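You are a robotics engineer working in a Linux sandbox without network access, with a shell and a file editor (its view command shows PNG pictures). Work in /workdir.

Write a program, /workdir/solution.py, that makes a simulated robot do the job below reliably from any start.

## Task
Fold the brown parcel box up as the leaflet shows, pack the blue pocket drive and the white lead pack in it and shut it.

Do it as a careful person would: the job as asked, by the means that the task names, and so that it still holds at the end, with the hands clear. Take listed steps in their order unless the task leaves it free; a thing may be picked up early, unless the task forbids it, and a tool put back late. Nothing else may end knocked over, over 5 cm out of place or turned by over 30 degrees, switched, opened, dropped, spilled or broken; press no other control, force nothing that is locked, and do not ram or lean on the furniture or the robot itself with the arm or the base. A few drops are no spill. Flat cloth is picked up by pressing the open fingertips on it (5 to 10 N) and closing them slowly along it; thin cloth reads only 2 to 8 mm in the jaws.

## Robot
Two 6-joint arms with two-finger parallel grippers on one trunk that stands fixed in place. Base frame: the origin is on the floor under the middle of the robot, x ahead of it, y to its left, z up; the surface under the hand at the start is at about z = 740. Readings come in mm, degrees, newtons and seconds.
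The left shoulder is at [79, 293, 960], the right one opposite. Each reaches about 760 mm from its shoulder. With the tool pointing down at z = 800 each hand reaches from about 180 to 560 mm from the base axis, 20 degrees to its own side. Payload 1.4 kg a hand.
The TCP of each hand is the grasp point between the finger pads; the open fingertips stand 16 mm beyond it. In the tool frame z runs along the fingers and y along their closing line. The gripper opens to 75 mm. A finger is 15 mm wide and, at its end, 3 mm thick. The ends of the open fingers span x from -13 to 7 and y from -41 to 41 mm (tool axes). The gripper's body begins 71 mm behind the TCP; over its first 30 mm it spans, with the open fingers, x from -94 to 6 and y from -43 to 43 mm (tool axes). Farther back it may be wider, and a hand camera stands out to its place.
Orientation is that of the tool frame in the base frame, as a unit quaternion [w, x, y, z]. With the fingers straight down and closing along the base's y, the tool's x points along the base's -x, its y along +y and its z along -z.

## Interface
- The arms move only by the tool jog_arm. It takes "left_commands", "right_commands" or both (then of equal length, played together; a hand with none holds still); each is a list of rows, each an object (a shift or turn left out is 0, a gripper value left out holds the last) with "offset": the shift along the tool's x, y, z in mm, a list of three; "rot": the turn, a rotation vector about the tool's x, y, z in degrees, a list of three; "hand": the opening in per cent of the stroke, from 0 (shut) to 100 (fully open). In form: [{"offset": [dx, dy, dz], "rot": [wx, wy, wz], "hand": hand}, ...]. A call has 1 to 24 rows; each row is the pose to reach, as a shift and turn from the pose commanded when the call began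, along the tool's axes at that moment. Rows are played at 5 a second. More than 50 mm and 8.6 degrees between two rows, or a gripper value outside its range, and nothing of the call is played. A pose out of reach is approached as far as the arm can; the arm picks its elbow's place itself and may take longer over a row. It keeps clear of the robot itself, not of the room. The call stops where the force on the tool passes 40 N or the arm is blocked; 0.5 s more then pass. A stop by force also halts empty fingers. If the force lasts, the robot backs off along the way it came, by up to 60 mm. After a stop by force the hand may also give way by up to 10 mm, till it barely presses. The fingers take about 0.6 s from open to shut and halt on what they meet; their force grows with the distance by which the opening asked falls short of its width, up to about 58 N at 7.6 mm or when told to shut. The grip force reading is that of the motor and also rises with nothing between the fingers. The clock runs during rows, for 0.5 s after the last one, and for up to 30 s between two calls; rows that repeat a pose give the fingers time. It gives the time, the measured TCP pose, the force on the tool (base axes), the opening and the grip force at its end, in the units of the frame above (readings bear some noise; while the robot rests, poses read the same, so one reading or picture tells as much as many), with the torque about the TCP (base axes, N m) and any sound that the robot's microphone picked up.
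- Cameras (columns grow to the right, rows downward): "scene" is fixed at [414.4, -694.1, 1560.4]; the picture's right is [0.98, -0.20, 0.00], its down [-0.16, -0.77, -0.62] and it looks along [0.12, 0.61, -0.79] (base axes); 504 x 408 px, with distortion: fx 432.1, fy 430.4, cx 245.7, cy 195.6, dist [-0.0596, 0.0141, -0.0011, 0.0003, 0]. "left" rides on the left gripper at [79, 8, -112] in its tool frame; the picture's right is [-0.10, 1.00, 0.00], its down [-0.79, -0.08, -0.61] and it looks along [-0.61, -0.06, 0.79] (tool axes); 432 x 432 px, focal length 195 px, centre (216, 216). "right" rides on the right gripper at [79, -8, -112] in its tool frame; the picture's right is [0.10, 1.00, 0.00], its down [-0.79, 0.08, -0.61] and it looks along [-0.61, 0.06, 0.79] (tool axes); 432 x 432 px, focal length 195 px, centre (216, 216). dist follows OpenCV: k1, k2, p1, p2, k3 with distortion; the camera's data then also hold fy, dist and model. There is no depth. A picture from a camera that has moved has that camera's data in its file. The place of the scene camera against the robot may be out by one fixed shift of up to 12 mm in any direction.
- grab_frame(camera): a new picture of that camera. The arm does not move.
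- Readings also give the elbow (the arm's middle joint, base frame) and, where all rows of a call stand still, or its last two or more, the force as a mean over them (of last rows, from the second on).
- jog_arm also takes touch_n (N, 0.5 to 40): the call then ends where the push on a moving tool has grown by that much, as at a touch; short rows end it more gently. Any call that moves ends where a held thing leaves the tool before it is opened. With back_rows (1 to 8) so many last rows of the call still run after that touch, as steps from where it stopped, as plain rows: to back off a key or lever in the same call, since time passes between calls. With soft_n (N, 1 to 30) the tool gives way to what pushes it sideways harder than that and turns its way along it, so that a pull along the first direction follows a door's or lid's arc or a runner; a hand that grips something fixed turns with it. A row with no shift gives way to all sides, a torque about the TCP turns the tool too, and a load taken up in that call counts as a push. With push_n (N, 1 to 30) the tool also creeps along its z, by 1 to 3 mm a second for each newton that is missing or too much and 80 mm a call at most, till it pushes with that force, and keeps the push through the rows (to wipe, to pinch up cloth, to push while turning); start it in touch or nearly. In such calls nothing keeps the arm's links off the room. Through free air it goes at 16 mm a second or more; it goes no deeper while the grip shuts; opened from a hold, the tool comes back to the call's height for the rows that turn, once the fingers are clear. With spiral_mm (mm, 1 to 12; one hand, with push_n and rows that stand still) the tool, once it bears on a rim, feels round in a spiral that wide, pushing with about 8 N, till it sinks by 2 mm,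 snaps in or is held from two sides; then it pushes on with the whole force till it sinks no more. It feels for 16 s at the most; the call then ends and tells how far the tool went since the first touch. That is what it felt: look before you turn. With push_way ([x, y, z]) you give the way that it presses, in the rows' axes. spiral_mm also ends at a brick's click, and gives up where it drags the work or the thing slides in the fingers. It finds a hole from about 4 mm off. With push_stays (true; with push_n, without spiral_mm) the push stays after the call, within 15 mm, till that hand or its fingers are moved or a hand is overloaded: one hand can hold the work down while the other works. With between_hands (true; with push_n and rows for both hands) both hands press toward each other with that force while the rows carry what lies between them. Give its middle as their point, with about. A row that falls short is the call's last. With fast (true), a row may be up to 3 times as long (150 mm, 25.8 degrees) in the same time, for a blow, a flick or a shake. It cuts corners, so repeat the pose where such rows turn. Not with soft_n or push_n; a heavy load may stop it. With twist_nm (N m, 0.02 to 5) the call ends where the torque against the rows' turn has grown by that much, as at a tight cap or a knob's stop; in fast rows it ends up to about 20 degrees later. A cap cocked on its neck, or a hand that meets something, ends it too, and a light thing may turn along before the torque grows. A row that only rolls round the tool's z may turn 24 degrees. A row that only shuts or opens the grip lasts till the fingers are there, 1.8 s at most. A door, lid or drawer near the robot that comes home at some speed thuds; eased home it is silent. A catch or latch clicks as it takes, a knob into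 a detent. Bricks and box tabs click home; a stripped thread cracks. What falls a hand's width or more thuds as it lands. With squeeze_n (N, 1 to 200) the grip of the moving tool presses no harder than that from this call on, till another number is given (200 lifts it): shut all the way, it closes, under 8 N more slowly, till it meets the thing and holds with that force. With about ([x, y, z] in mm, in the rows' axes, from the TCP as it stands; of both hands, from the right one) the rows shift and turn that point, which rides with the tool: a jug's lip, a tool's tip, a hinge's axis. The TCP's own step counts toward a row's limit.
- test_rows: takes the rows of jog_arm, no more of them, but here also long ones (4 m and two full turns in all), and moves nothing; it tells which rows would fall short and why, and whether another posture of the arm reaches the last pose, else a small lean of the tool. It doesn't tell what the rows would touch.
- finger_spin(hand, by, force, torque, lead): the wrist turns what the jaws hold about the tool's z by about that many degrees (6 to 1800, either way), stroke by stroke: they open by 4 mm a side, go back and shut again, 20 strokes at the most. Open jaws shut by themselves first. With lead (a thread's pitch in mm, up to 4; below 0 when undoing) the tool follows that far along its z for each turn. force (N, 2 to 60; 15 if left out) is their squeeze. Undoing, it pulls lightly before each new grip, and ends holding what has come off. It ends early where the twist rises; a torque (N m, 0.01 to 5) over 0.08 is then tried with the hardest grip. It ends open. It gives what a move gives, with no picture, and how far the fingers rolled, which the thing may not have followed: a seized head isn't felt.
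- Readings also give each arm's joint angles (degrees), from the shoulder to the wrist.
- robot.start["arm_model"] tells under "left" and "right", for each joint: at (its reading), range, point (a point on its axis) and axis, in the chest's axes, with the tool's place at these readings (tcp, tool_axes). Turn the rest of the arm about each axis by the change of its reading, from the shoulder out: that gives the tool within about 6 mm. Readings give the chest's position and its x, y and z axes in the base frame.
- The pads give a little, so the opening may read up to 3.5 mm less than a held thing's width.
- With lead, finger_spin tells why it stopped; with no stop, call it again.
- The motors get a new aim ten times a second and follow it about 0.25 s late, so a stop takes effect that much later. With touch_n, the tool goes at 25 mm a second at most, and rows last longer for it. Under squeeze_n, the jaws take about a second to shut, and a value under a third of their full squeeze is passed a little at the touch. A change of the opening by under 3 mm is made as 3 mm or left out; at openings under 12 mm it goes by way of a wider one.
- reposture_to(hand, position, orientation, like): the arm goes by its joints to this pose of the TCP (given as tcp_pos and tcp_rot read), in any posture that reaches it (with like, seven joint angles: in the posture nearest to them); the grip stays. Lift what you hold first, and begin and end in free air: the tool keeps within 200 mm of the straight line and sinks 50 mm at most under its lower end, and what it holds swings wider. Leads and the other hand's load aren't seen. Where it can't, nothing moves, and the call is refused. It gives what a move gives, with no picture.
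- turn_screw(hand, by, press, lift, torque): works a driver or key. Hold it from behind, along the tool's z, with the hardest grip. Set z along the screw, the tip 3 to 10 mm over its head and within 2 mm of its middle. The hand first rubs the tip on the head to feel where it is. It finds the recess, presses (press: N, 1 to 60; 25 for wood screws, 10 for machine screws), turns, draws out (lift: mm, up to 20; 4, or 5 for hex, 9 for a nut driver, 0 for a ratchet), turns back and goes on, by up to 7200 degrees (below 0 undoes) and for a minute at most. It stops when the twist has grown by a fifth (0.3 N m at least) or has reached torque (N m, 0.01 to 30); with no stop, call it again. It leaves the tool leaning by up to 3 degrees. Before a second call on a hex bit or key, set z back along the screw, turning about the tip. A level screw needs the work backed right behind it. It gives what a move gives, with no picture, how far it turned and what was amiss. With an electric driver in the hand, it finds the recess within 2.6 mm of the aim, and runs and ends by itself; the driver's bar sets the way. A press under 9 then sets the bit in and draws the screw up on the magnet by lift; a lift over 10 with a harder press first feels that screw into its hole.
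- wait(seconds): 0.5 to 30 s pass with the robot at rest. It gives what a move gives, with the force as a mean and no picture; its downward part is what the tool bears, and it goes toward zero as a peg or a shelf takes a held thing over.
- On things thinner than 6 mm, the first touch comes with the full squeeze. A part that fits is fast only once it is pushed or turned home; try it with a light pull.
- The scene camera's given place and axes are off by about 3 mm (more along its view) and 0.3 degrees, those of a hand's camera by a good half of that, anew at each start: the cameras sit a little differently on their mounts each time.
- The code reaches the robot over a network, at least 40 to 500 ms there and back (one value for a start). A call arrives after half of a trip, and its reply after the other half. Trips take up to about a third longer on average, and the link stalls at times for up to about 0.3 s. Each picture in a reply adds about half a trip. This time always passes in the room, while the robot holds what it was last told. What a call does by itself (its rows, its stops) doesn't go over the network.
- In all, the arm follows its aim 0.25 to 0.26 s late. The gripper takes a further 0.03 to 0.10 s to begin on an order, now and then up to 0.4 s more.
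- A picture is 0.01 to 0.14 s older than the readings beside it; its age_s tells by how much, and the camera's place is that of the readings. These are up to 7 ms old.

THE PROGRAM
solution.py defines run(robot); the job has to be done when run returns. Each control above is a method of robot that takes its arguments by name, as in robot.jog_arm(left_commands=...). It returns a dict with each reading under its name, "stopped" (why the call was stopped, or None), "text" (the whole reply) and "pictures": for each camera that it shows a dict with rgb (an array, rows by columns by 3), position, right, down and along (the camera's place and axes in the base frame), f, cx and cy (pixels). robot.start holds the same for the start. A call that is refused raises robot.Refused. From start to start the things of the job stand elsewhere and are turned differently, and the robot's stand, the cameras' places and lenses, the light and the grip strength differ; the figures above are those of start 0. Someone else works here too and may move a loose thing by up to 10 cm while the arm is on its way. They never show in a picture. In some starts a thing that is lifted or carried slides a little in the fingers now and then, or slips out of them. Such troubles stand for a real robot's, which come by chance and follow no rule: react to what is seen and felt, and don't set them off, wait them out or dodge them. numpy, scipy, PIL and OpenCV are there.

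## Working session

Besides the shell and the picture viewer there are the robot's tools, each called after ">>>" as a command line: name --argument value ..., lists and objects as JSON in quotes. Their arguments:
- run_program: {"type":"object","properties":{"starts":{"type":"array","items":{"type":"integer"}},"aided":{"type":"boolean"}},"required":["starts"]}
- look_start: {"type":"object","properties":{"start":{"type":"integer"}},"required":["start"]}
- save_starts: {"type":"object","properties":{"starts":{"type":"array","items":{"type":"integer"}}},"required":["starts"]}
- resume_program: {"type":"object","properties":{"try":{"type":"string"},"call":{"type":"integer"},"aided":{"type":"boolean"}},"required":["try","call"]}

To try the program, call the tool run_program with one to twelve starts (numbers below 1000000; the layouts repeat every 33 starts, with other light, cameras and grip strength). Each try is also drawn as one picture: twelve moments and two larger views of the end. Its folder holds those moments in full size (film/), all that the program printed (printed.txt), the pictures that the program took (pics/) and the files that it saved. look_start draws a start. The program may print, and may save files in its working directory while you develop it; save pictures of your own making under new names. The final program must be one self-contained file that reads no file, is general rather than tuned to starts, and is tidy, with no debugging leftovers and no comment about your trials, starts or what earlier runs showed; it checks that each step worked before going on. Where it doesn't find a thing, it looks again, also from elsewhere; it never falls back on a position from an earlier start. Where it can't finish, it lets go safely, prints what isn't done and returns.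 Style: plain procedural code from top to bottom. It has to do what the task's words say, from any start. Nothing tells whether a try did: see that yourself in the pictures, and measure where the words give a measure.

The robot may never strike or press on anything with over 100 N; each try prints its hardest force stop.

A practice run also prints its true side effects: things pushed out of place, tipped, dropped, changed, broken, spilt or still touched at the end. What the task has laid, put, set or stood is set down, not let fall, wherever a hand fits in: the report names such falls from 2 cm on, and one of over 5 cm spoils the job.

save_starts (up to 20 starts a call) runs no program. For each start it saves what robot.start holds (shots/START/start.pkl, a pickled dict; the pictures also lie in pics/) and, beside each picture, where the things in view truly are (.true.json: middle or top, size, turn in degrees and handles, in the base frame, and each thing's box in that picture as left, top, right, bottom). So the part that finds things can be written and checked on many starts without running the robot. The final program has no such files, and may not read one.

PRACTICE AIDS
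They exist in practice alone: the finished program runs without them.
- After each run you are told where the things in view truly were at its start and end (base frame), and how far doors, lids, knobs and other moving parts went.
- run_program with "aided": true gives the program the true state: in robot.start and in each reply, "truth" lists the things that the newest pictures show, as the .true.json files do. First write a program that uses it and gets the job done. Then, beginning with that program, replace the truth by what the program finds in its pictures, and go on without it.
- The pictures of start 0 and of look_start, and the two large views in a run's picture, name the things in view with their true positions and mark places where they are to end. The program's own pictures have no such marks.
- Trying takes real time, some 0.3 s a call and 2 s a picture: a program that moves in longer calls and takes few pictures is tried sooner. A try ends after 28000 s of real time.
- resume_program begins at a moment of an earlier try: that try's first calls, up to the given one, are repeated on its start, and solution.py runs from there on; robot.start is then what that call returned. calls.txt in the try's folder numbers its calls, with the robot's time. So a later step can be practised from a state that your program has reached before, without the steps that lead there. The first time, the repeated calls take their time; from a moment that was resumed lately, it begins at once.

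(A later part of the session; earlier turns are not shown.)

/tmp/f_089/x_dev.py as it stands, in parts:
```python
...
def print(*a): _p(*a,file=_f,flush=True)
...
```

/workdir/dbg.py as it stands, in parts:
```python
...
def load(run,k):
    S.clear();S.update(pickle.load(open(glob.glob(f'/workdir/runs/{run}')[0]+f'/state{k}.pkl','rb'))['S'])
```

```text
truly, at the start (base frame, mm): brown parcel box middle [457.0, -164.0, 741.0], turned -152.0 degrees; blue pocket drive middle [488.0, 108.0, 748.0], turned -31.0 degrees; brown parcel box inside top [458.0, -165.0, 743.0], turned -152.0 degrees; white lead pack middle [350.0, 128.0, 750.0], turned 21.0 degrees; brown parcel box inner wall middle [381.0, -21.0, 741.0], turned to 0.0 degrees (shut 90.0, open 0.0); brown parcel box wall top middle [394.0, -45.0, 741.0], turned to -0.0 degrees (shut 90.0, open 0.0); brown parcel box right back ear middle [411.0, -308.0, 741.0], turned to 0.0 degrees (shut 90.0, open 0.0); brown parcel box right lid wing middle [469.0, -396.0, 741.0], turned to 0.0 degrees (shut 90.0, open 0.0); brown parcel box front wall middle [407.0, -70.0, 741.0], turned to -0.0 degrees (shut 90.0, open 0.0); brown parcel box left front ear middle [503.0, -18.0, 741.0], turned to -0.0 degrees (shut 90.0, open 0.0); brown parcel box right front ear middle [311.0, -120.0, 741.0], turned to -0.0 degrees (shut 90.0, open 0.0); brown parcel box right side middle [361.0, -215.0, 741.0], turned to 0.0 degrees (shut 90.0, open 0.0); brown parcel box lid middle [555.0, -347.0, 741.0], turned to 0.0 degrees (shut 90.0, open 0.0); brown parcel box back wall middle [507.0, -258.0, 741.0], turned to -0.0 degrees (shut 90.0, open 0.0); brown parcel box lid flap middle [600.0, -432.0, 741.0], turned to 0.0 degrees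 (shut 90.0, open 0.0); brown parcel box left side middle [553.0, -113.0, 741.0], turned to 0.0 degrees (shut 90.0, open 0.0)
truly, at the end (base frame, mm): brown parcel box middle [398.0, -82.0, 741.0], turned 174.0 degrees; brown parcel box back wall middle [390.0, -164.0, 766.0], turned to 87.4 degrees (shut 90.0, open 0.0); brown parcel box lid middle [397.0, -89.0, 790.0], turned to 92.7 degrees (shut 90.0, open 0.0); brown parcel box right side middle [314.0, -74.0, 766.0], turned to 89.4 degrees (shut 90.0, open 0.0); brown parcel box left lid wing middle [476.0, -94.0, 771.0], turned to 90.8 degrees (shut 90.0, open 0.0); brown parcel box wall top middle [405.0, -4.0, 791.0], turned to 87.1 degrees (shut 90.0, open 0.0); brown parcel box left side middle [482.0, -90.0, 766.0], turned to 89.4 degrees (shut 90.0, open 0.0); brown parcel box front wall middle [406.0, -1.0, 766.0], turned to 89.4 degrees (shut 90.0, open 0.0); brown parcel box inner wall middle [405.0, -8.0, 767.0], turned to 92.1 degrees (shut 90.0, open 0.0); brown parcel box lid flap middle [405.0, -12.0, 770.0], turned to 86.9 degrees (shut 90.0, open 0.0)
truly, parts that move: brown parcel box inner wall turns from 90 (shut) to 0 (open) degrees: 0 at the start, 0 to 110.3 on the way, 92.1 at the end; brown parcel box wall top turns from 90 (shut) to 0 (open) degrees: -0 at the start, -0.1 to 93.4 on the way, 87.1 at the end; brown parcel box right back ear turns from 90 (shut) to 0 (open) degrees: 0 at the start, -1.2 to 171.3 on the way, 89.4 at the end; brown parcel box right lid wing turns from 90 (shut) to 0 (open) degrees: 0 at the start, 0 to 131.9 on the way, 90.5 at the end; brown parcel box front wall turns from 90 (shut) to 0 (open) degrees: -0 at the start, -0 to 92.6 on the way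, 89.4 at the end; brown parcel box left front ear turns from 90 (shut) to 0 (open) degrees: -0 at the start, -2.8 to 172 on the way, 89.6 at the end; brown parcel box right front ear turns from 90 (shut) to 0 (open) degrees: -0 at the start, -1.2 to 172 on the way, 89.6 at the end; brown parcel box right side turns from 90 (shut) to 0 (open) degrees: 0 at the start, 0 to 131 on the way, 89.4 at the end
Setting the lead pack aside: the lead pack is not rightly in the fingers.
The box is folded, packed and shut.

start 162: the program ran to its end; ended at 1626 s after 657 calls; force stops 3, the hardest at 50 N; side effects: none; picture: runs/091_start162/film.png
truly, at the start (base frame, mm): brown parcel box middle [364.0, -170.0, 741.0], turned 172.0 degrees; blue pocket drive middle [512.0, 75.0, 748.0], turned -79.0 degrees; brown parcel box inside top [364.0, -172.0, 743.0], turned 172.0 degrees; white lead pack middle [417.0, 129.0, 750.0], turned 95.0 degrees; brown parcel box back wall middle [350.0, -275.0, 741.0], turned to -0.0 degrees (shut 90.0, open 0.0); brown parcel box right side middle [257.0, -155.0, 741.0], turned to 0.0 degrees (shut 90.0, open 0.0); brown parcel box right back ear middle [242.0, -260.0, 741.0], turned to 0.0 degrees (shut 90.0, open 0.0); brown parcel box front wall middle [379.0, -65.0, 741.0], turned to -0.0 degrees (shut 90.0, open 0.0); brown parcel box left side middle [472.0, -185.0, 741.0], turned to 0.0 degrees (shut 90.0, open 0.0); brown parcel box left back ear middle [457.0, -290.0, 741.0], turned to 0.0 degrees (shut 90.0, open 0.0); brown parcel box right front ear middle [272.0, -48.0, 741.0], turned to -0.0 degrees (shut 90.0, open 0.0); brown parcel box wall top middle [383.0, -37.0, 741.0], turned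 to -0.0 degrees (shut 90.0, open 0.0); brown parcel box left front ear middle [487.0, -78.0, 741.0], turned to -0.0 degrees (shut 90.0, open 0.0); brown parcel box inner wall middle [387.0, -10.0, 741.0], turned to 0.0 degrees (shut 90.0, open 0.0); brown parcel box lid middle [336.0, -375.0, 741.0], turned to 0.0 degrees (shut 90.0, open 0.0); leaflet middle [609.0, -225.0, 873.0], turned -92.0 degrees
truly, at the end (base frame, mm): brown parcel box wall top middle [355.0, 63.0, 791.0], turned to 89.8 degrees (shut 90.0, open 0.0); brown parcel box front wall middle [355.0, 66.0, 766.0], turned to 89.4 degrees (shut 90.0, open 0.0); brown parcel box inner wall middle [356.0, 59.0, 766.0], turned to 89.4 degrees (shut 90.0, open 0.0); brown parcel box lid flap middle [356.0, 55.0, 770.0], turned to 87.0 degrees (shut 90.0, open 0.0); leaflet middle [609.0, -225.0, 873.0], turned -92.0 degrees; brown parcel box back wall middle [372.0, -98.0, 766.0], turned to 87.5 degrees (shut 90.0, open 0.0); ring binder middle [728.0, 310.0, 899.0], turned -90.0 degrees; brown parcel box lid middle [364.0, -22.0, 790.0], turned to 92.6 degrees (shut 90.0, open 0.0); brown parcel box right side middle [280.0, -24.0, 766.0], turned to 90.1 degrees (shut 90.0, open 0.0); brown parcel box right lid wing middle [285.0, -28.0, 771.0], turned to 90.5 degrees (shut 90.0, open 0.0); brown parcel box left side middle [447.0, -6.0, 766.0], turned to 89.4 degrees (shut 90.0, open 0.0)
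truly, parts that move: brown parcel box back wall turns from 90 (shut) to 0 (open) degrees: -0 at the start, -0.4 to 90.5 on the way, 87.5 at the end; brown parcel box right side turns from 90 (shut) to 0 (open) degrees: 0 at the start, 0 to 134 on the way, 90.1 at the end; brown parcel box right back ear turns from 90 (shut) to 0 (open) degrees: 0 at the start, -0.5 to 172 on the way, 90.6 at the end; brown parcel box front wall turns from 90 (shut) to 0 (open) degrees: -0 at the start, -0 to 94.4 on the way, 89.4 at the end; brown parcel box left side turns from 90 (shut) to 0 (open) degrees: 0 at the start, 0 to 137.1 on the way, 89.4 at the end; brown parcel box left back ear turns from 90 (shut) to 0 (open) degrees: 0 at the start, -2.1 to 172 on the way, 90.4 at the end; brown parcel box right front ear turns from 90 (shut) to 0 (open) degrees: -0 at the start, -0.5 to 170.3 on the way, 89.6 at the end; brown parcel box wall top turns from 90 (shut) to 0 (open) degrees: -0 at the start, -0 to 92.7 on the way, 89.8 at the end
Folding the side+: stopped in row 7 (left hand): the force on the tool passed its limit at 40 N (the readings are from after the stop); the commanded pose is now the measured one.
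Locking the front wall: stopped in row 13 (left hand): the force on the tool passed its limit at 50 N (the readings are from after the stop); the commanded pose is now the measured one.
The box is folded, packed and shut.

start 163: the program ran to its end; ended at 1057 s after 507 calls; force stops 0; side effects: none; picture: runs/091_start163/film.png
truly, at the start (base frame, mm): brown parcel box middle [442.0, -123.0, 741.0], turned -147.0 degrees; blue pocket drive middle [456.0, 182.0, 748.0], turned 124.0 degrees; brown parcel box inside top [443.0, -124.0, 743.0], turned -147.0 degrees; white lead pack middle [342.0, 141.0, 750.0], turned -100.0 degrees; brown parcel box right lid wing middle [476.0, -352.0, 741.0], turned to 0.0 degrees (shut 90.0, open 0.0); brown parcel box right back ear middle [410.0, -271.0, 741.0], turned to 0.0 degrees (shut 90.0, open 0.0); brown parcel box right side middle [351.0, -183.0, 741.0], turned to 0.0 degrees (shut 90.0, open 0.0); brown parcel box lid middle [556.0, -295.0, 741.0], turned to 0.0 degrees (shut 90.0, open 0.0); brown parcel box back wall middle [501.0, -211.0, 741.0], turned to -0.0 degrees (shut 90.0, open 0.0); brown parcel box lid flap middle [609.0, -376.0, 741.0], turned to 0.0 degrees (shut 90.0, open 0.0)
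truly, at the end (base frame, mm): brown parcel box back wall middle [377.0, -190.0, 766.0], turned to 88.7 degrees (shut 90.0, open 0.0); brown parcel box lid middle [385.0, -115.0, 788.0], turned to 92.8 degrees (shut 90.0, open 0.0); brown parcel box right lid wing middle [306.0, -104.0, 769.0], turned to 90.2 degrees (shut 90.0, open 0.0); brown parcel box right side middle [302.0, -100.0, 766.0], turned to 89.8 degrees (shut 90.0, open 0.0); brown parcel box left side middle [469.0, -117.0, 766.0], turned to 89.4 degrees (shut 90.0, open 0.0); brown parcel box wall top middle [393.0, -30.0, 791.0], turned to 86.5 degrees (shut 90.0, open 0.0)
truly, parts that move: brown parcel box right lid wing turns from 90 (shut) to 0 (open) degrees: 0 at the start, 0 to 135.9 on the way, 90.2 at the end; brown parcel box right back ear turns from 90 (shut) to 0 (open) degrees: 0 at the start, -1.3 to 171.2 on the way, 89.5 at the end; brown parcel box right side turns from 90 (shut) to 0 (open) degrees: 0 at the start, 0 to 125.3 on the way, 89.8 at the end; brown parcel box lid turns from 90 (shut) to 0 (open) degrees: 0 at the start, -0.3 to 92.8 on the way, 92.8 at the end; brown parcel box back wall turns from 90 (shut) to 0 (open) degrees: -0 at the start, -0.2 to 90.5 on the way, 88.7 at the end; brown parcel box lid flap turns from 90 (shut) to 0 (open) degrees: 0 at the start, 0 to 135.1 on the way, 87.2 at the end; brown parcel box inner wall turns from 90 (shut) to 0 (open) degrees: 0 at the start, 0 to 114.3 on the way, 92.6 at the end; brown parcel box left front ear turns from 90 (shut) to 0 (open) degrees: -0 at the start, -1.2 to 172 on the way, 89.6 at the end
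Packing the pocket drive: stopped in row 9 (left hand): the held thing left the tool; the commanded pose is now the measured one.
The box is folded, packed and shut.

start 164: the program ran to its end; ended at 1027 s after 507 calls; force stops 0; side effects: none; picture: runs/091_start164/film.png
truly, at the start (base frame, mm): brown parcel box middle [420.0, -70.0, 741.0], turned 153.0 degrees; blue pocket drive middle [505.0, 234.0, 748.0], turned 83.0 degrees; brown parcel box inside top [419.0, -72.0, 743.0], turned 153.0 degrees; white lead pack middle [402.0, 276.0, 750.0], turned -105.0 degrees; brown parcel box right front ear middle [373.0, 75.0, 741.0], turned to -0.0 degrees (shut 90.0, open 0.0); brown parcel box lid flap middle [280.0, -340.0, 741.0], turned to 0.0 degrees (shut 90.0, open 0.0); brown parcel box inner wall middle [494.0, 73.0, 741.0], turned to -0.0 degrees (shut 90.0, open 0.0); brown parcel box wall top middle [482.0, 49.0, 741.0], turned to -0.0 degrees (shut 90.0, open 0.0); brown parcel box front wall middle [469.0, 24.0, 741.0], turned to -0.0 degrees (shut 90.0, open 0.0); brown parcel box right side middle [323.0, -20.0, 741.0], turned to -0.0 degrees (shut 90.0, open 0.0); brown parcel box lid middle [324.0, -254.0, 741.0], turned to -0.0 degrees (shut 90.0, open 0.0); brown parcel box left lid wing middle [410.0, -302.0, 741.0], turned to 0.0 degrees (shut 90.0, open 0.0); brown parcel box right lid wing middle [236.0, -211.0, 741.0], turned to 0.0 degrees (shut 90.0, open 0.0); brown parcel box left front ear middle [566.0, -25.0, 741.0], turned to -0.0 degrees (shut 90.0, open 0.0); brown parcel box back wall middle [371.0, -164.0, 741.0], turned to -0.0 degrees (shut 90.0, open 0.0); brown parcel box right back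 ear middle [275.0, -114.0, 741.0], turned to 0.0 degrees (shut 90.0, open 0.0)
truly, at the end (base frame, mm): brown parcel box back wall middle [385.0, -165.0, 766.0], turned to 87.4 degrees (shut 90.0, open 0.0); brown parcel box lid middle [393.0, -90.0, 791.0], turned to 92.1 degrees (shut 90.0, open 0.0); brown parcel box right lid wing middle [314.0, -79.0, 772.0], turned to 90.7 degrees (shut 90.0, open 0.0); brown parcel box right side middle [310.0, -74.0, 766.0], turned to 89.8 degrees (shut 90.0, open 0.0); brown parcel box left side middle [477.0, -92.0, 766.0], turned to 89.3 degrees (shut 90.0, open 0.0); brown parcel box wall top middle [402.0, -5.0, 791.0], turned to 87.5 degrees (shut 90.0, open 0.0); brown parcel box front wall middle [402.0, -2.0, 766.0], turned to 89.4 degrees (shut 90.0, open 0.0); brown parcel box inner wall middle [401.0, -9.0, 767.0], turned to 91.7 degrees (shut 90.0, open 0.0); brown parcel box lid flap middle [401.0, -13.0, 772.0], turned to 87.5 degrees (shut 90.0, open 0.0)
truly, parts that move: brown parcel box right front ear turns from 90 (shut) to 0 (open) degrees: -0 at the start, -2.1 to 172 on the way, 89.6 at the end; brown parcel box lid flap turns from 90 (shut) to 0 (open) degrees: 0 at the start, 0 to 133.1 on the way, 87.5 at the end; brown parcel box inner wall turns from 90 (shut) to 0 (open) degrees: -0 at the start, -0 to 110.6 on the way, 91.7 at the end; brown parcel box wall top turns from 90 (shut) to 0 (open) degrees: -0 at the start, -0.1 to 93.6 on the way, 87.5 at the end; brown parcel box front wall turns from 90 (shut) to 0 (open) degrees: -0 at the start, -0 to 93.5 on the way, 89.4 at the end; brown parcel box right side turns from 90 (shut) to 0 (open) degrees: -0 at the start, -0 to 135.7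 on the way, 89.8 at the end; brown parcel box lid turns from 90 (shut) to 0 (open) degrees: -0 at the start, -0.4 to 92.1 on the way, 92.1 at the end; brown parcel box left lid wing turns from 90 (shut) to 0 (open) degrees: 0 at the start, 0 to 135.8 on the way, 91.1 at the end
The box is folded, packed and shut.

start 165: the program ran to its end; ended at 1136 s after 546 calls; force stops 2, the hardest at 40 N; side effects: none; picture: runs/091_start165/film.png
truly, at the start (base frame, mm): brown parcel box middle [527.0, -114.0, 741.0], turned 167.0 degrees; blue pocket drive middle [673.0, 95.0, 748.0], turned -155.0 degrees; brown parcel box inside top [527.0, -115.0, 743.0], turned 167.0 degrees; white lead pack middle [490.0, 202.0, 750.0], turned -130.0 degrees; brown parcel box right lid wing middle [385.0, -297.0, 741.0], turned to 0.0 degrees (shut 90.0, open 0.0); brown parcel box lid flap middle [460.0, -410.0, 741.0], turned to 0.0 degrees (shut 90.0, open 0.0); brown parcel box right front ear middle [445.0, 15.0, 741.0], turned to -0.0 degrees (shut 90.0, open 0.0); brown parcel box lid middle [482.0, -316.0, 741.0], turned to 0.0 degrees (shut 90.0, open 0.0); brown parcel box right back ear middle [398.0, -193.0, 741.0], turned to 0.0 degrees (shut 90.0, open 0.0); brown parcel box right side middle [421.0, -90.0, 741.0], turned to 0.0 degrees (shut 90.0, open 0.0); brown parcel box inner wall middle [562.0, 44.0, 741.0], turned to 0.0 degrees (shut 90.0, open 0.0); brown parcel box wall top middle [556.0, 17.0, 741.0], turned to -0.0 degrees (shut 90.0, open 0.0); brown parcel box front wall middle [550.0, -10.0, 741.0], turned to -0.0 degrees (shut 90.0, open 0.0); brown parcel box left lid wing middle [577.0, -340.0, 741.0], turned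 to 0.0 degrees (shut 90.0, open 0.0); brown parcel box back wall middle [504.0, -217.0, 741.0], turned to -0.0 degrees (shut 90.0, open 0.0)
truly, at the end (base frame, mm): brown parcel box middle [401.0, -56.0, 741.0], turned -180.0 degrees; blue pocket drive middle [673.0, 95.0, 748.0], turned -155.0 degrees; white lead pack middle [484.0, 251.0, 765.0], turned -146.0 degrees; brown parcel box lid flap middle [403.0, -316.0, 861.0], turned to 52.9 degrees (shut 90.0, open 0.0); brown parcel box right lid wing middle [323.0, -241.0, 821.0], turned to 90.1 degrees (shut 90.0, open 0.0); brown parcel box lid middle [402.0, -247.0, 803.0], turned to -0.1 degrees (shut 90.0, open 0.0); brown parcel box left lid wing middle [481.0, -240.0, 821.0], turned to 91.2 degrees (shut 90.0, open 0.0); brown parcel box back wall middle [402.0, -159.0, 754.0], turned to 29.6 degrees (shut 90.0, open 0.0); brown parcel box right back ear middle [345.0, -134.0, 766.0], turned to 91.9 degrees (shut 90.0, open 0.0); brown parcel box left back ear middle [459.0, -131.0, 766.0], turned to 96.7 degrees (shut 90.0, open 0.0); brown parcel box wall top middle [401.0, 22.0, 791.0], turned to 87.5 degrees (shut 90.0, open 0.0); brown parcel box front wall middle [401.0, 25.0, 766.0], turned to 89.4 degrees (shut 90.0, open 0.0); brown parcel box inner wall middle [401.0, 18.0, 767.0], turned to 91.7 degrees (shut 90.0, open 0.0); brown parcel box right side middle [317.0, -57.0, 766.0], turned to 89.1 degrees (shut 90.0, open 0.0)
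truly, parts that move: brown parcel box right lid wing turns from 90 (shut) to 0 (open) degrees: 0 at the start, 0 to 135.9 on the way, 90.1 at the end; brown parcel box lid flap turns from 90 (shut) to 0 (open) degrees: 0 at the start, 0 to 137.3 on the way, 52.9 at the end; brown parcel box right front ear turns from 90 (shut) to 0 (open) degrees: -0 at the start, -1.9 to 172 on the way, 89.6 at the end; brown parcel box lid turns from 90 (shut) to 0 (open) degrees: 0 at the start, -1.8 to 5.7 on the way, -0.1 at the end; brown parcel box right back ear turns from 90 (shut) to 0 (open) degrees: 0 at the start, -1.8 to 169.3 on the way, 91.9 at the end; brown parcel box right side turns from 90 (shut) to 0 (open) degrees: 0 at the start, 0 to 135.7 on the way, 89.1 at the end; brown parcel box inner wall turns from 90 (shut) to 0 (open) degrees: 0 at the start, 0 to 111.3 on the way, 91.7 at the end; brown parcel box wall top turns from 90 (shut) to 0 (open) degrees: -0 at the start, -0.1 to 93.9 on the way, 87.5 at the end
Folding the side+: stopped in row 16 (right hand): the force on the tool passed its limit at 40 N (the readings are from after the stop); the commanded pose is now the measured one.
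Folding the flap: stopped in row 16 (right hand): the force on the tool passed its limit at 40 N (the readings are from after the stop); the commanded pose is now the measured one.
Packing the lead pack: the lead pack is not rightly in the fingers.
Packing the lead pack: the lead pack lay elsewhere.
Packing the lead pack: the lead pack lay elsewhere.
Packing the lead pack: the lead pack lay elsewhere.
Packing the lead pack: the lead pack lay elsewhere.
Stopped: Packing the lead pack did not work. Not done: pack items, shut lid

start 185: the program ran to its end; ended at 1140 s after 550 calls; force stops 1, the hardest at 44 N; side effects: none; picture: runs/091_start185/film.png
truly, at the start (base frame, mm): brown parcel box middle [347.0, -20.0, 741.0], turned -170.0 degrees; blue pocket drive middle [370.0, 213.0, 748.0], turned 14.0 degrees; brown parcel box inside top [347.0, -22.0, 743.0], turned -170.0 degrees; white lead pack middle [261.0, 299.0, 750.0], turned 100.0 degrees; brown parcel box lid flap middle [401.0, -319.0, 741.0], turned to 0.0 degrees (shut 90.0, open 0.0); brown parcel box right lid wing middle [287.0, -244.0, 741.0], turned to 0.0 degrees (shut 90.0, open 0.0); brown parcel box inner wall middle [319.0, 139.0, 741.0], turned to 0.0 degrees (shut 90.0, open 0.0); brown parcel box wall top middle [323.0, 112.0, 741.0], turned to -0.0 degrees (shut 90.0, open 0.0); brown parcel box lid middle [384.0, -224.0, 741.0], turned to 0.0 degrees (shut 90.0, open 0.0); brown parcel box front wall middle [328.0, 85.0, 741.0], turned to -0.0 degrees (shut 90.0, open 0.0); brown parcel box left front ear middle [435.0, 105.0, 741.0], turned to -0.0 degrees (shut 90.0, open 0.0); brown parcel box right front ear middle [221.0, 67.0, 741.0],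 turned to -0.0 degrees (shut 90.0, open 0.0); brown parcel box right back ear middle [259.0, -143.0, 741.0], turned to 0.0 degrees (shut 90.0, open 0.0); brown parcel box left lid wing middle [481.0, -210.0, 741.0], turned to 0.0 degrees (shut 90.0, open 0.0); brown parcel box back wall middle [366.0, -125.0, 741.0], turned to -0.0 degrees (shut 90.0, open 0.0); brown parcel box left side middle [454.0, -1.0, 741.0], turned to 0.0 degrees (shut 90.0, open 0.0)
truly, at the end (base frame, mm): brown parcel box inside top [373.0, -1.0, 743.0], turned -174.0 degrees; brown parcel box wall top middle [364.0, 79.0, 791.0], turned to 89.0 degrees (shut 90.0, open 0.0); brown parcel box front wall middle [364.0, 82.0, 766.0], turned to 89.4 degrees (shut 90.0, open 0.0); brown parcel box lid flap middle [365.0, 70.0, 770.0], turned to 86.9 degrees (shut 90.0, open 0.0); brown parcel box back wall middle [381.0, -82.0, 766.0], turned to 87.5 degrees (shut 90.0, open 0.0); brown parcel box lid middle [373.0, -6.0, 790.0], turned to 92.7 degrees (shut 90.0, open 0.0); brown parcel box right side middle [289.0, -8.0, 766.0], turned to 90.1 degrees (shut 90.0, open 0.0); brown parcel box right lid wing middle [294.0, -12.0, 771.0], turned to 90.4 degrees (shut 90.0, open 0.0); ring binder middle [731.0, 375.0, 899.0], turned -90.0 degrees; ring binder middle [728.0, 460.0, 899.0], turned -90.0 degrees; brown parcel box left side middle [456.0, 10.0, 766.0], turned to 89.4 degrees (shut 90.0, open 0.0)
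truly, parts that move: brown parcel box lid flap turns from 90 (shut) to 0 (open) degrees: 0 at the start, 0 to 137.8 on the way, 86.9 at the end; brown parcel box right lid wing turns from 90 (shut) to 0 (open) degrees: 0 at the start, 0 to 137.7 on the way, 90.4 at the end; brown parcel box inner wall turns from 90 (shut) to 0 (open) degrees: 0 at the start, 0 to 110.6 on the way, 90.1 at the end; brown parcel box wall top turns from 90 (shut) to 0 (open) degrees: -0 at the start, -0.1 to 90 on the way, 89 at the end; brown parcel box lid turns from 90 (shut) to 0 (open) degrees: 0 at the start, -0.2 to 92.7 on the way, 92.7 at the end; brown parcel box front wall turns from 90 (shut) to 0 (open) degrees: -0 at the start, -0 to 93.8 on the way, 89.4 at the end; brown parcel box left front ear turns from 90 (shut) to 0 (open) degrees: -0 at the start, -1 to 172 on the way, 89.6 at the end; brown parcel box right front ear turns from 90 (shut) to 0 (open) degrees: -0 at the start, -1.8 to 172 on the way, 89.6 at the end
Locking the front wall: stopped in row 14 (left hand): the force on the tool passed its limit at 44 N (the readings are from after the stop); the commanded pose is now the measured one.
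The box is folded, packed and shut.
```

View /workdir/runs/091_start165/film.png

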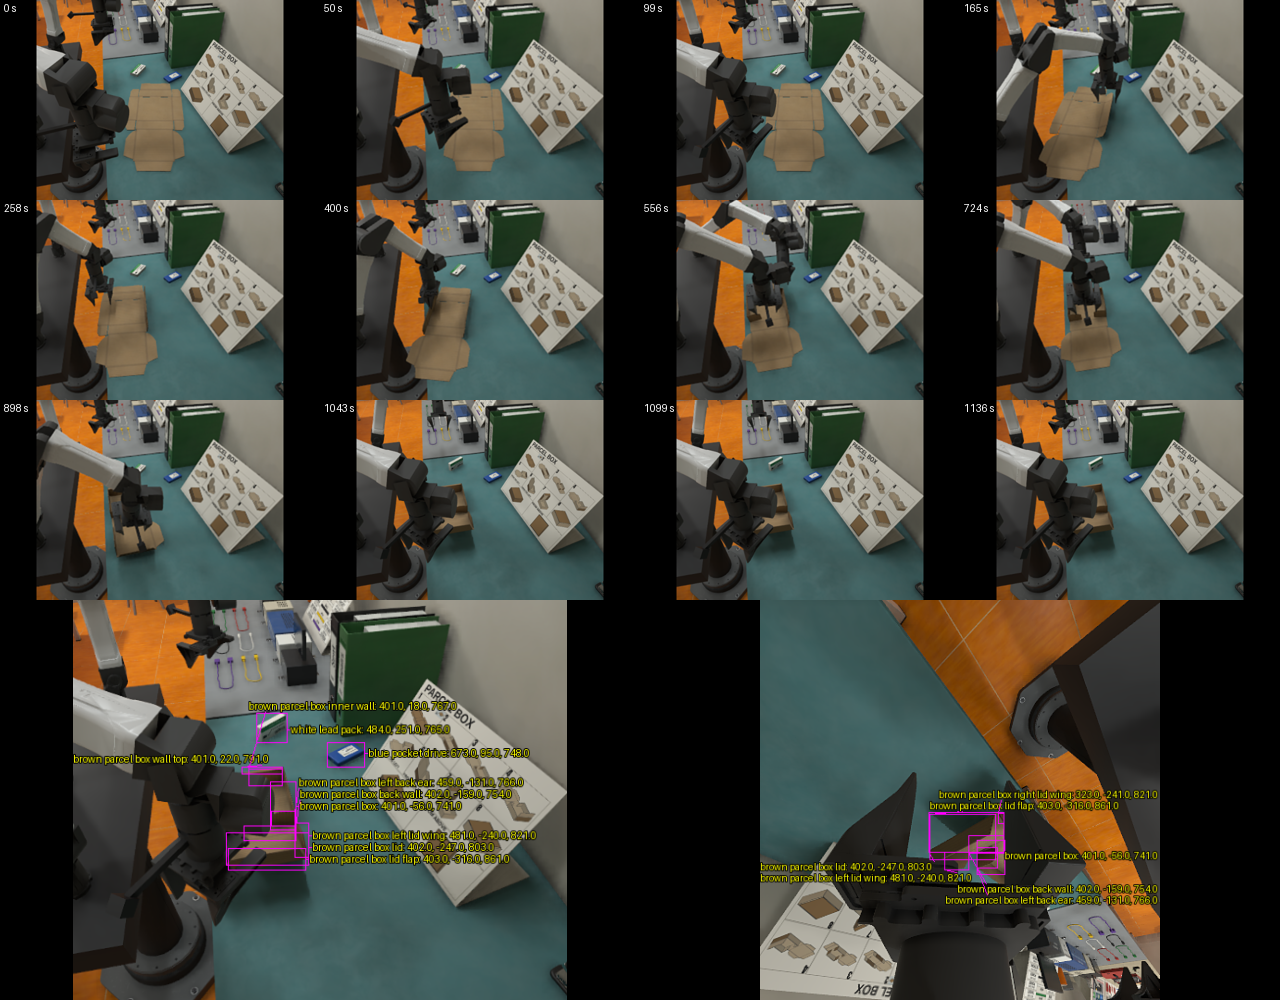

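```bash
cd /workdir; tail -75 runs/091_start165/calls.txt | awk '{printf "%s:%s:%s  ", $1,$2,$4}'; echo; ls runs/091_start165/film; ls runs/091_start165/pics | tail -4; cat f/b_things.py; sed -n 61,200p f/c_vision.py
```

```text
472:1019.0:jog_arm  473:1019.1:grab_frame  474:1020.6:jog_arm  475:1020.8:grab_frame  476:1023.6:jog_arm  477:1023.8:grab_frame  478:1024.0:grab_frame  479:1027.6:jog_arm  480:1027.8:grab_frame  481:1032.2:jog_arm  482:1033.7:jog_arm  483:1033.9:grab_frame  484:1035.8:jog_arm  485:1041.3:jog_arm  486:1042.4:jog_arm  487:1042.6:grab_frame  488:1042.9:grab_frame  489:1046.4:jog_arm  490:1046.6:grab_frame  491:1048.0:jog_arm  492:1048.2:grab_frame  493:1051.1:jog_arm  494:1051.2:grab_frame  495:1051.5:grab_frame  496:1055.0:jog_arm  497:1055.2:grab_frame  498:1059.7:jog_arm  499:1061.2:jog_arm  500:1061.3:grab_frame  501:1063.2:jog_arm  502:1068.7:jog_arm  503:1069.8:jog_arm  504:1070.0:grab_frame  505:1070.2:grab_frame  506:1073.8:jog_arm  507:1074.7:reposture_to  508:1075.8:jog_arm  509:1076.0:grab_frame  510:1076.5:grab_frame  511:1079.3:jog_arm  512:1079.5:grab_frame  513:1079.8:grab_frame  514:1083.4:jog_arm  515:1083.6:grab_frame  516:1088.0:jog_arm  517:1089.5:jog_arm  518:1089.7:grab_frame  519:1091.6:jog_arm  520:1097.1:jog_arm  521:1098.2:jog_arm  522:1098.3:grab_frame  523:1098.6:grab_frame  524:1102.1:jog_arm  525:1102.3:grab_frame  526:1102.8:grab_frame  527:1105.7:jog_arm  528:1105.8:grab_frame  529:1106.1:grab_frame  530:1109.8:jog_arm  531:1110.0:grab_frame  532:1114.4:jog_arm  533:1115.9:jog_arm  534:1116.0:grab_frame  535:1118.0:jog_arm  536:1123.5:jog_arm  537:1124.6:jog_arm  538:1124.8:grab_frame  539:1125.3:grab_frame  540:1128.9:jog_arm  541:1129.1:grab_frame  542:1129.6:grab_frame  543:1132.4:jog_arm  544:1132.6:grab_frame  545:1132.9:grab_frame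  546:1136.3:jog_arm  
00_0s.png
01_50s.png
02_99s.png
03_165s.png
04_258s.png
05_400s.png
06_556s.png
07_724s.png
08_898s.png
09_1043s.png
10_1099s.png
11_1136s.png
599_left.json
599_left.png
600_scene.json
600_scene.png
# ---------------------------------------------------------------- the things

# The blank in its own frame: x across, y from the front wall to the lid, z up from the table.
CARD, HALF_X, HALF_Y, WALL, EAR_Y = 3.0, 84.0, 81.6, 49.0, 78.3
STRIP, INNER, LID, FLAP, WING_X, WING = 6.7, 46.7, 152.9, 40.0, 79.4, 40.6
MARK = {1: '+', -1: '-'}


def both_halves(half):
    return half + [(-x, y) for x, y in half[::-1]]


def blank_panels():
    """name: (parent, point on the crease, crease axis, outline), parents first."""
    panels = {
        'base': (None, None, None, both_halves([(84, -81.6), (84, 81.6)])),
        'front': ('base', (0, -81.6), -X, both_halves([(84, -130.6), (84, -81.6)])),
        'top': ('front', (0, -130.6), -X, both_halves([(81, -137.3), (81, -130.6)])),
        'inner': ('top', (0, -137.3), -X, both_halves([(28.3, -184), (31.3, -187), (60.8, -187), (63.8, -184),
                                                       (78.1, -184), (81, -137.3)])),
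        'back': ('base', (0, 81.6), X, both_halves([(84, 81.6), (84, 130.6)])),
        'lid': ('back', (0, 130.6), X, both_halves([(79.4, 130.6), (79.4, 283.5)])),
        'flap': ('lid', (0, 283.5), X, both_halves([(75, 283.5), (62, 323.5)])),
    }
    for s, mark in MARK.items():
        shapes = {
            'side': ('base', (84, 0), -s * Y, [(84, -78.3), (133, -78.3), (133, 78.3), (84, 78.3)]),
            'front ear': ('side' + mark, (0, -78.3), -X, [(87.4, -137.8), (120.5, -137.8), (131.1, -119.8),
                                                          (131.1, -78.3), (87.4, -78.3)]),
            'back ear': ('side' + mark, (0, 78.3), X, [(87.4, 78.3), (131.1, 78.3), (131.1, 115.3), (120.8, 134.5),
                                                       (87.4, 134.5)]),
            'wing': ('lid', (79.4, 0), -s * Y, [(79.4, 137), (92, 141.6), (103.3, 152.7), (120, 179.5), (120, 261),
                                                (79.4, 277)]),
        }
        for name, (parent, point, axis, outline) in shapes.items():
            panels[name + mark] = (parent, (s * point[0], point[1]), axis, [(s * x, y) for x, y in outline[::s]])
    return panels


def new_thing(name, colour, thick, panels, holes=()):
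    """A thing made of flat panels, with points along their edges and a chart of them at 2 pixels a mm."""
    owner, points, normals = [], [], []
    chart = np.full((1400, 1400), 255, np.uint8)
    outlines = [(k, k, panel[3]) for k, panel in enumerate(panels.values())] + [(0, 255, hole) for hole in holes]
    for k, ink, outline in outlines:
        corners = np.array([(x, y, 0.0) for x, y in outline])
        cv2.fillPoly(chart, [np.round(corners[:, :2] * 2 + 700).astype(np.int32)], ink)
        for a, b in zip(corners, np.roll(corners, -1, 0)):
            n = int(np.linalg.norm(b - a) / 4 + 0.3)
            owner += [k] * n
            points += [a + (b - a) * (i + 0.5) / n for i in range(n)]
            normals += [np.cross(unit(b - a), Z)] * n
    return dict(name=name, colour=colour, thick=thick, panels=panels, chart=chart, owner=np.array(owner),
                points=np.array(points), normals=np.array(normals), place=None, flip=1.0, floor=0.0,
                angles={part: 0.0 for part in list(panels)[1:]})


def new_box():
    slots = [[(s * x, y) for x, y in [(28.4, -78.2), (28.4, -72.5), (63.6, -72.5), (63.6, -78.2)][::s]] for s in MARK]
    return new_thing('box', 'card', CARD, blank_panels(), slots)


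def new_item(name, colour, length, width, height):
    outline = both_halves([(width / 2, -length / 2), (width / 2, length / 2)])
    item = new_thing(name, colour, height, {'body': (None, None, None, outline)})
    return dict(item, half=np.array([width, length]) / 2)


def pose_of(thing):
    return on_table(thing['place'], thing['flip'])


def panel_frames(thing, angles):
    """The frames of the panels' mid-planes in the thing's frame, for crease angles in degrees (0 is flat)."""
    frames = {}
    for name, (parent, point, axis, _) in thing['panels'].items():
        if parent is None:
            frames[name] = frame(Z * (thing['floor'] + thing['thick'] / 2))
        else:
            R, p = turn(axis, angles[name]), np.array([*point, 0.0])
            frames[name] = frames[parent] @ frame(p - R @ p, R)
    return np.array(list(frames.values()))


def swung_by(thing, creases):
    """The numbers of the panels that these creases move."""
    moving = []
    for name, (parent, *_) in thing['panels'].items():
        if name in creases or parent in moving:
            moving.append(name)
    return [list(thing['panels']).index(name) for name in moving]


def placed(frames, owner, points):
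    return dot(frames[owner, :3, :3], points[:, None]) + frames[owner, :3, 3]


def points_of(thing):
    """Points all over the thing as it is folded now, in its own frame."""
    points = placed(panel_frames(thing, thing['angles']), thing['owner'], thing['points'])
    return np.vstack([points[::5]] + [points[thing['owner'] == k].mean(0) for k in range(len(thing['panels']))])


def cast(thing, frames, eye, rays, panels):
    """Depth and number of the first face of these panels that each ray meets; -1 where it meets none."""
    depth, face = np.full(len(rays), np.inf), np.full(len(rays), -1)
    for k in panels:
        start, way = at(inv(frames[k]), eye), rays @ frames[k, :3, :3]
        for level in (-thing['thick'] / 2, thing['thick'] / 2):
            t = (level - start[2]) / (way[:, 2] + 1e-9)
            cell = np.clip((start[:2] + t[:, None] * way[:, :2]) * 2 + 700.5, 0, 1399).astype(int)
            met = (t > 0) & (t < depth) & (thing['chart'][cell[:, 1], cell[:, 0]] == k)
            depth[met], face[met] = t[met], k
    return depth, face
def find_anywhere(views, thing):
    """The place where the flat thing's shape best matches its colour, seen from above, and how well (to 1)."""
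    own, table = top_view(views, thing['colour'], thing['thick']), top_view(views, 'table', thing['thick'])
    offsets = lattice(*[around(360 if thing['angles'] else 80, CELL)] * 2)
    size, best = int(np.sqrt(len(offsets))), (-np.inf, None)
    for heading in range(0, 360 if thing['angles'] else 180, 5):
        cell = np.clip(offsets @ turn(Z, heading)[:2, :2] * 2 + 700, 0, 1399).astype(int)
        shape = (thing['chart'][cell[:, 1], cell[:, 0]] < 255).astype(np.float32).reshape(size, size)
        ring = cv2.dilate(shape, np.ones((9, 9))) - shape
        shape, ring = shape / shape.sum(), ring / ring.sum()
        score = (cv2.filter2D(own, -1, shape - ring, borderType=cv2.BORDER_CONSTANT)
                 + cv2.filter2D(table, -1, ring - shape, borderType=cv2.BORDER_CONSTANT)) / 2
        peak = np.unravel_index(score.argmax(), CELLS)
        if score[peak] > best[0]:
            best = (score[peak], np.array([*(CORNER + CELL * np.array(peak)), heading]))
    return best[1], best[0]


def outline_in(view, thing, V, frames):
    """The edge points with nothing of the thing behind them: which, where on their panels, pixels and normals."""
    def seen(points):
        return pixels(view, at(V, placed(frames, thing['owner'], points)))

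    points, normals = thing['points'], thing['normals']
    middle = seen(points)
    across = unit((seen(points + np.cross(Z, normals)) - middle)[:, ::-1] * (1, -1))
    across *= np.sign(dot(seen(points + normals) - middle, across))[:, None]
    points = points + np.outer(np.sign(dot(seen(points + Z) - middle, across)), Z) * thing['thick'] / 2
    uv, ahead = seen(points), at(V, placed(frames, thing['owner'], points))
    beside = ahead + np.pad(across, ((0, 0), (0, 1))) * ahead[:, 2:] * 2.5 / view['f']
    clear = cast(thing, frames, inv(V)[:3, 3], beside @ V[:3, :3], range(len(frames)))[1] < 0
    keep = clear & (ahead[:, 2] > 20) & (uv > 6).all(1) & (uv < np.array(view['bright'].shape[::-1]) - 7).all(1)
    return np.nonzero(keep)[0], points[keep], uv[keep], across[keep]


def edges_near(view, colour, uv, across, reach):
    """How many pixels off each point that colour gives way to the background, and whether it does at all."""
    steps = np.arange(-reach - 3, reach + 3.01, 0.5)
    line = uv[:, None] + steps[:, None] * across[:, None]
    own, rgb = sample(view[colour], line), sample(view['rgb'], line)
    beyond = 1 - own if colour == 'card' and reach < 6 else sample(view['table'], line)
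    inside = np.maximum(own[:, :-12], own[:, 2:-10])
    outside = np.maximum(beyond[:, 12:], beyond[:, 10:-2])
    hue = rgb - rgb.mean(-1, keepdims=True)
    change = np.linalg.norm(hue[:, 4:-8] - hue[:, 8:-4], axis=-1)
    score = change * (inside > 0.6) * (outside > 0.6) * (1 - 0.5 * np.abs(steps[6:-6]) / reach)
    best, rows = score.argmax(1), np.arange(len(uv))
    window = hue[rows[:, None], best[:, None] + np.arange(13)]
    first, last = window[:, :3].mean(1, keepdims=True), window[:, -3:].mean(1, keepdims=True)
    share = np.clip(dot(window - last, first - last) / (dot(first - last, first - last) + 1e-6), 0, 1)
    return steps[best] + (share.sum(1) - 0.5) / 2, score[rows, best] > 3


def search_place(views, thing, reach, swing):
    """Shifts the thing to where its outline best parts its colour from the table's, in ever finer steps."""
    frames = panel_frames(thing, thing['angles'])
    while reach > 4:
        step = max(reach / 8, 2.0)
        shifts = lattice(around(reach, step), around(reach, step), around(swing, max(swing / 6, 0.7)))
        poses = on_table(thing['place'] + shifts, thing['flip'])
        score = -np.linalg.norm(shifts * (1, 1, 3), axis=1) / reach
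        for view in views:
            which = outline_in(view, thing, inv(view['pose']) @ pose_of(thing), frames)[0][::2]
            V, background = inv(view['pose']) @ poses, view['table'] + view['floor'] - view[thing['colour']]
            for side in (1, -1):
                points = thing['points'][which] + side * (step + 1) * thing['normals'][which]
                ahead = spread_over(V, placed(frames, thing['owner'][which], points))
                score += side * sample(background, pixels(view, ahead)).sum(1)
        thing['place'] = thing['place'] + shifts[score.argmax()]
        reach, swing = reach / 5, swing / 4


def search_crease(views, box, name, low, high):
    """Sets a crease to the angle that best explains where card is seen and how its faces are shaded."""
    moving = swung_by(box, [name])
    angles, step = np.linspace(low, high, min(21, int(high - low) + 2), retstep=True)
    choices = [panel_frames(box, {**box['angles'], name: angle}) for angle in angles]
    cost = 0.01 * (angles - box['angles'][name])**2
    for view in views:
        row, column = np.nonzero((view['card'] + view['table'] + view['floor'])[::2, ::2])
        card, bright = view['card'][::2, ::2][row, column] > 0, view['bright'][::2, ::2][row, column]
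        C = inv(pose_of(box)) @ view['pose']
        rays = np.column_stack([2 * column - view['cx'], 2 * row - view['cy'], 0 * row + view['f']]) @ C[:3, :3].T
        near = np.max([cast(box, frames, C[:3, 3], rays, moving)[1] for frames in choices[::2]], 0) >= 0
        rays, card, bright = rays[near], card[near], bright[near]
        behind, fixed = cast(box, choices[0], C[:3, 3], rays, set(range(len(box['panels']))) - set(moving))
        for i, frames in enumerate(choices):
            depth, face = cast(box, frames, C[:3, 3], rays, moving)
            face = np.where(depth < behind, face, fixed) + 1
            shade = np.bincount(face, bright * card) / (np.bincount(face, card) + 1e-6)
            unlike = np.minimum(((bright - shade[face]) / 0.4)**2, 0.7)
            cost[i] += np.where(card == (face > 0), unlike * card, 1.0).sum()
    box['angles'][name] = angles[cost.argmin()]
    if step > 1.5:
        search_crease(views, box, name, box['angles'][name] - step, box['angles'][name] + step)


def fit_outline(views, thing, reaches, loose=None, place_spread=20.0, camera_spread=(0.12, 0.6)):
    """Fits the thing's place, the loose creases (name: spread) and the cameras' errors to the edges in the views.

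    Gives the share of the outline that lies where it should, the thing's pose in each camera, and the slopes."""
    names = list(loose or {})
    n = 3 + len(names)
    spread = np.concatenate([np.array([1, 1, 0.4]) * place_spread, [loose[name] for name in names],
                             np.tile(np.repeat(camera_spread, 3), len(views))])
    place, angles = thing['place'], thing['angles']

    def state(x):
        x = x * spread
        B = on_table(place + x[:3], thing['flip'])
        bent = {**angles, **{name: angles[name] + change for name, change in zip(names, x[3:n])}}
        cameras = [frame(e[3:], turn(e[:3])) @ inv(view['pose']) @ B for view, e in zip(views, x[n:].reshape(-1, 6))]
        return place + x[:3], bent, panel_frames(thing, bent), cameras

    def misfit(x):
        _, _, frames, cameras = state(x)
        errors = [dot(pixels(view, at(V, placed(frames, owner, points))) - found, across)
                  for view, V, (owner, points, found, across) in zip(views, cameras, matches)]
        errors = np.concatenate(errors) / soft
        return np.concatenate([np.sign(errors) * np.sqrt(np.log1p(errors**2)) * soft, x * 0.7])

    x = np.zeros(len(spread))
    for reach in reaches:
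        _, _, frames, cameras = state(x)
        matches, soft, right, wrong = [], max(reach / 5, 0.7), 0, 0
        for view, V in zip(views, cameras):
            which, points, uv, across = outline_in(view, thing, V, frames)
            off, found = edges_near(view, thing['colour'], uv, across, reach)
            edges = uv + off[:, None] * across
            matches.append((thing['owner'][which][found], points[found], edges[found], across[found]))
            beside = uv[:, None] + np.array([[-3.0], [3.0]]) * across[:, None]
            astray = (sample(view['table'], beside)[:, 0] > 0.5) | (sample(view[thing['colour']], beside)[:, 1] > 0.5)
            right, wrong = right + (found & (np.abs(off) < 2)).sum(), wrong + (astray & ~found).sum()
        result = least_squares(misfit, x, max_nfev=5)
        x = result.x
    thing['place'], thing['angles'], _, cameras = state(x)
    return right / (right + wrong + 5), cameras, result.jac / spread
```

```bash
cd /workdir; ls runs/091_start165/pics/*.png | xargs -n1 basename | tr '\n' ' '; echo; sed -n 430,473p runs/091_start165/calls.txt | awk '{printf "%s:%s:%s  ", $1,$2,$4}'
```

```text
000_left.png 000_right.png 000_scene.png 001_scene.png 005_right.png 008_right.png 010_right.png 013_right.png 016_right.png 020_right.png 023_right.png 025_right.png 031_left.png 034_left.png 036_left.png 039_left.png 043_left.png 046_left.png 048_left.png 051_left.png 054_scene.png 056_left.png 058_left.png 062_right.png 065_right.png 067_right.png 077_right.png 086_right.png 088_right.png 097_right.png 099_right.png 108_right.png 110_right.png 120_right.png 130_right.png 132_right.png 141_right.png 149_right.png 152_right.png 163_right.png 165_right.png 174_right.png 182_right.png 184_right.png 192_right.png 194_right.png 203_right.png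 213_right.png 222_right.png 231_right.png 235_left.png 237_right.png 247_right.png 259_left.png 262_right.png 264_left.png 266_right.png 278_left.png 281_right.png 283_left.png 285_right.png 297_left.png 300_right.png 302_left.png 304_right.png 316_left.png 319_right.png 331_left.png 334_right.png 336_left.png 338_right.png 354_left.png 358_right.png 360_left.png 362_right.png 378_left.png 380_right.png 387_left.png 390_right.png 393_right.png 402_right.png 410_right.png 417_right.png 419_right.png 427_right.png 429_right.png 436_right.png 438_right.png 445_right.png 447_right.png 459_right.png 461_right.png 468_right.png 471_right.png 478_right.png 480_right.png 487_right.png 489_right.png 498_right.png 500_left.png 502_right.png 512_left.png 514_right.png 516_left.png 521_left.png 528_left.png 530_left.png 532_left.png 533_scene.png 535_left.png 538_left.png 542_left.png 543_scene.png 545_left.png 547_left.png 549_left.png 550_scene.png 552_left.png 555_left.png 559_left.png 560_scene.png 564_left.png 565_left.png 567_left.png 568_scene.png 570_left.png 573_left.png 577_left.png 578_scene.png 580_left.png 581_left.png 583_left.png 584_scene.png 586_left.png 589_left.png 593_left.png 594_scene.png 596_left.png 597_left.png 599_left.png 600_scene.png 
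430:924.8:jog_arm  431:927.9:jog_arm  432:929.0:jog_arm  433:930.7:jog_arm  434:930.9:grab_frame  435:932.9:jog_arm  436:933.1:grab_frame  437:935.3:jog_arm  438:938.0:jog_arm  439:942.6:jog_arm  440:948.1:jog_arm  441:949.8:jog_arm  442:950.9:jog_arm  443:952.6:jog_arm  444:952.8:grab_frame  445:955.9:jog_arm  446:956.1:grab_frame  447:957.3:jog_arm  448:957.5:grab_frame  449:959.5:jog_arm  450:962.4:jog_arm  451:966.1:jog_arm  452:968.0:jog_arm  453:973.7:jog_arm  454:976.8:jog_arm  455:978.9:jog_arm  456:980.4:jog_arm  457:981.9:jog_arm  458:982.2:grab_frame  459:986.5:jog_arm  460:986.8:grab_frame  461:989.2:jog_arm  462:989.4:grab_frame  463:993.0:jog_arm  464:997.8:jog_arm  465:999.3:jog_arm  466:999.5:grab_frame  467:1001.7:jog_arm  468:1007.0:jog_arm  469:1009.8:jog_arm  470:1012.5:jog_arm  471:1014.2:jog_arm  472:1019.0:jog_arm  473:1019.1:grab_frame  
```

```bash
cd /workdir; python3 - <<'E'
import cv2,numpy as np,json
fs=['516_left','521_left','528_left','530_left','532_left','535_left','538_left','542_left']
ims=[cv2.resize(cv2.imread(f'/workdir/runs/091_start165/pics/{f}.png'),(432,432)) for f in fs]
for f,im in zip(fs,ims): print(f,json.load(open(f'/workdir/runs/091_start165/pics/{f}.json'))['position']);cv2.putText(im,f,(5,20),0,.6,(0,255,255),2)
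cv2.imwrite('/workdir/v/a.png',np.vstack([np.hstack(ims[:4]),np.hstack(ims[4:])]))
E
```

```text
516_left [408.3, 104.9, 1011.2]
521_left [401.5, 109.6, 923.9]
528_left [407.3, 105.9, 1010.8]
530_left [407.0, 104.7, 1010.9]
532_left [427.6, 457.7, 1031.9]
535_left [408.6, 104.7, 1009.7]
538_left [378.9, 169.8, 925.2]
542_left [428.3, 456.0, 1031.7]
```

View /workdir/v/a.png

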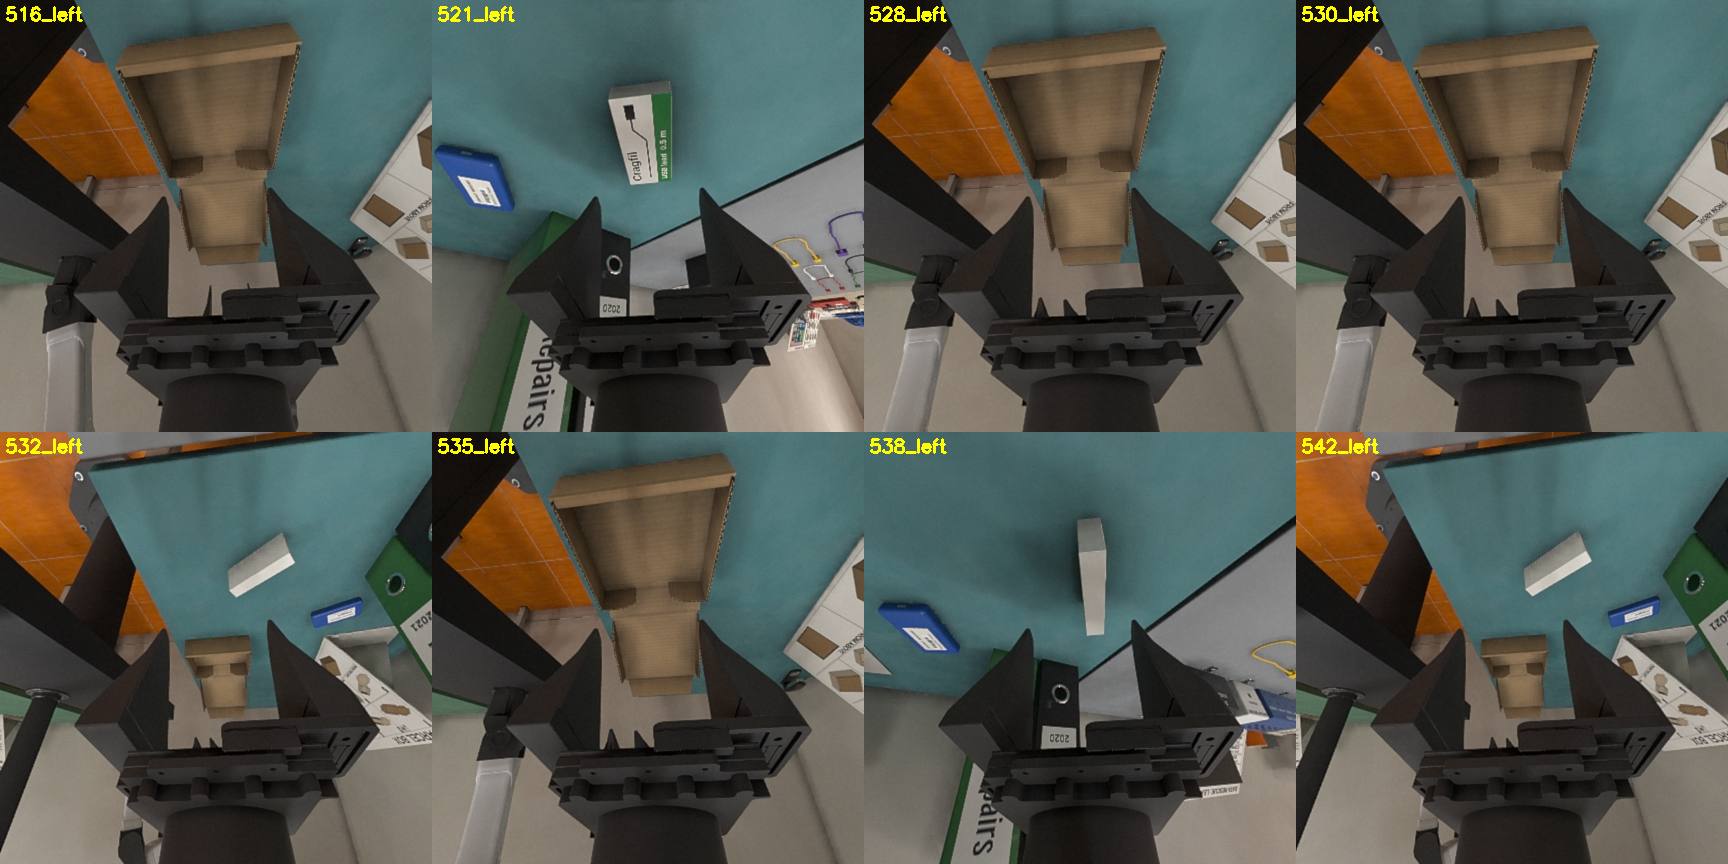

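>>> save_starts --starts '[165,161]'

```text
shots/165: start.pkl, pics/000_scene.true.json, pics/000_right.true.json, pics/000_left.true.json
shots/161: start.pkl, pics/000_scene.true.json, pics/000_right.true.json, pics/000_left.true.json
```

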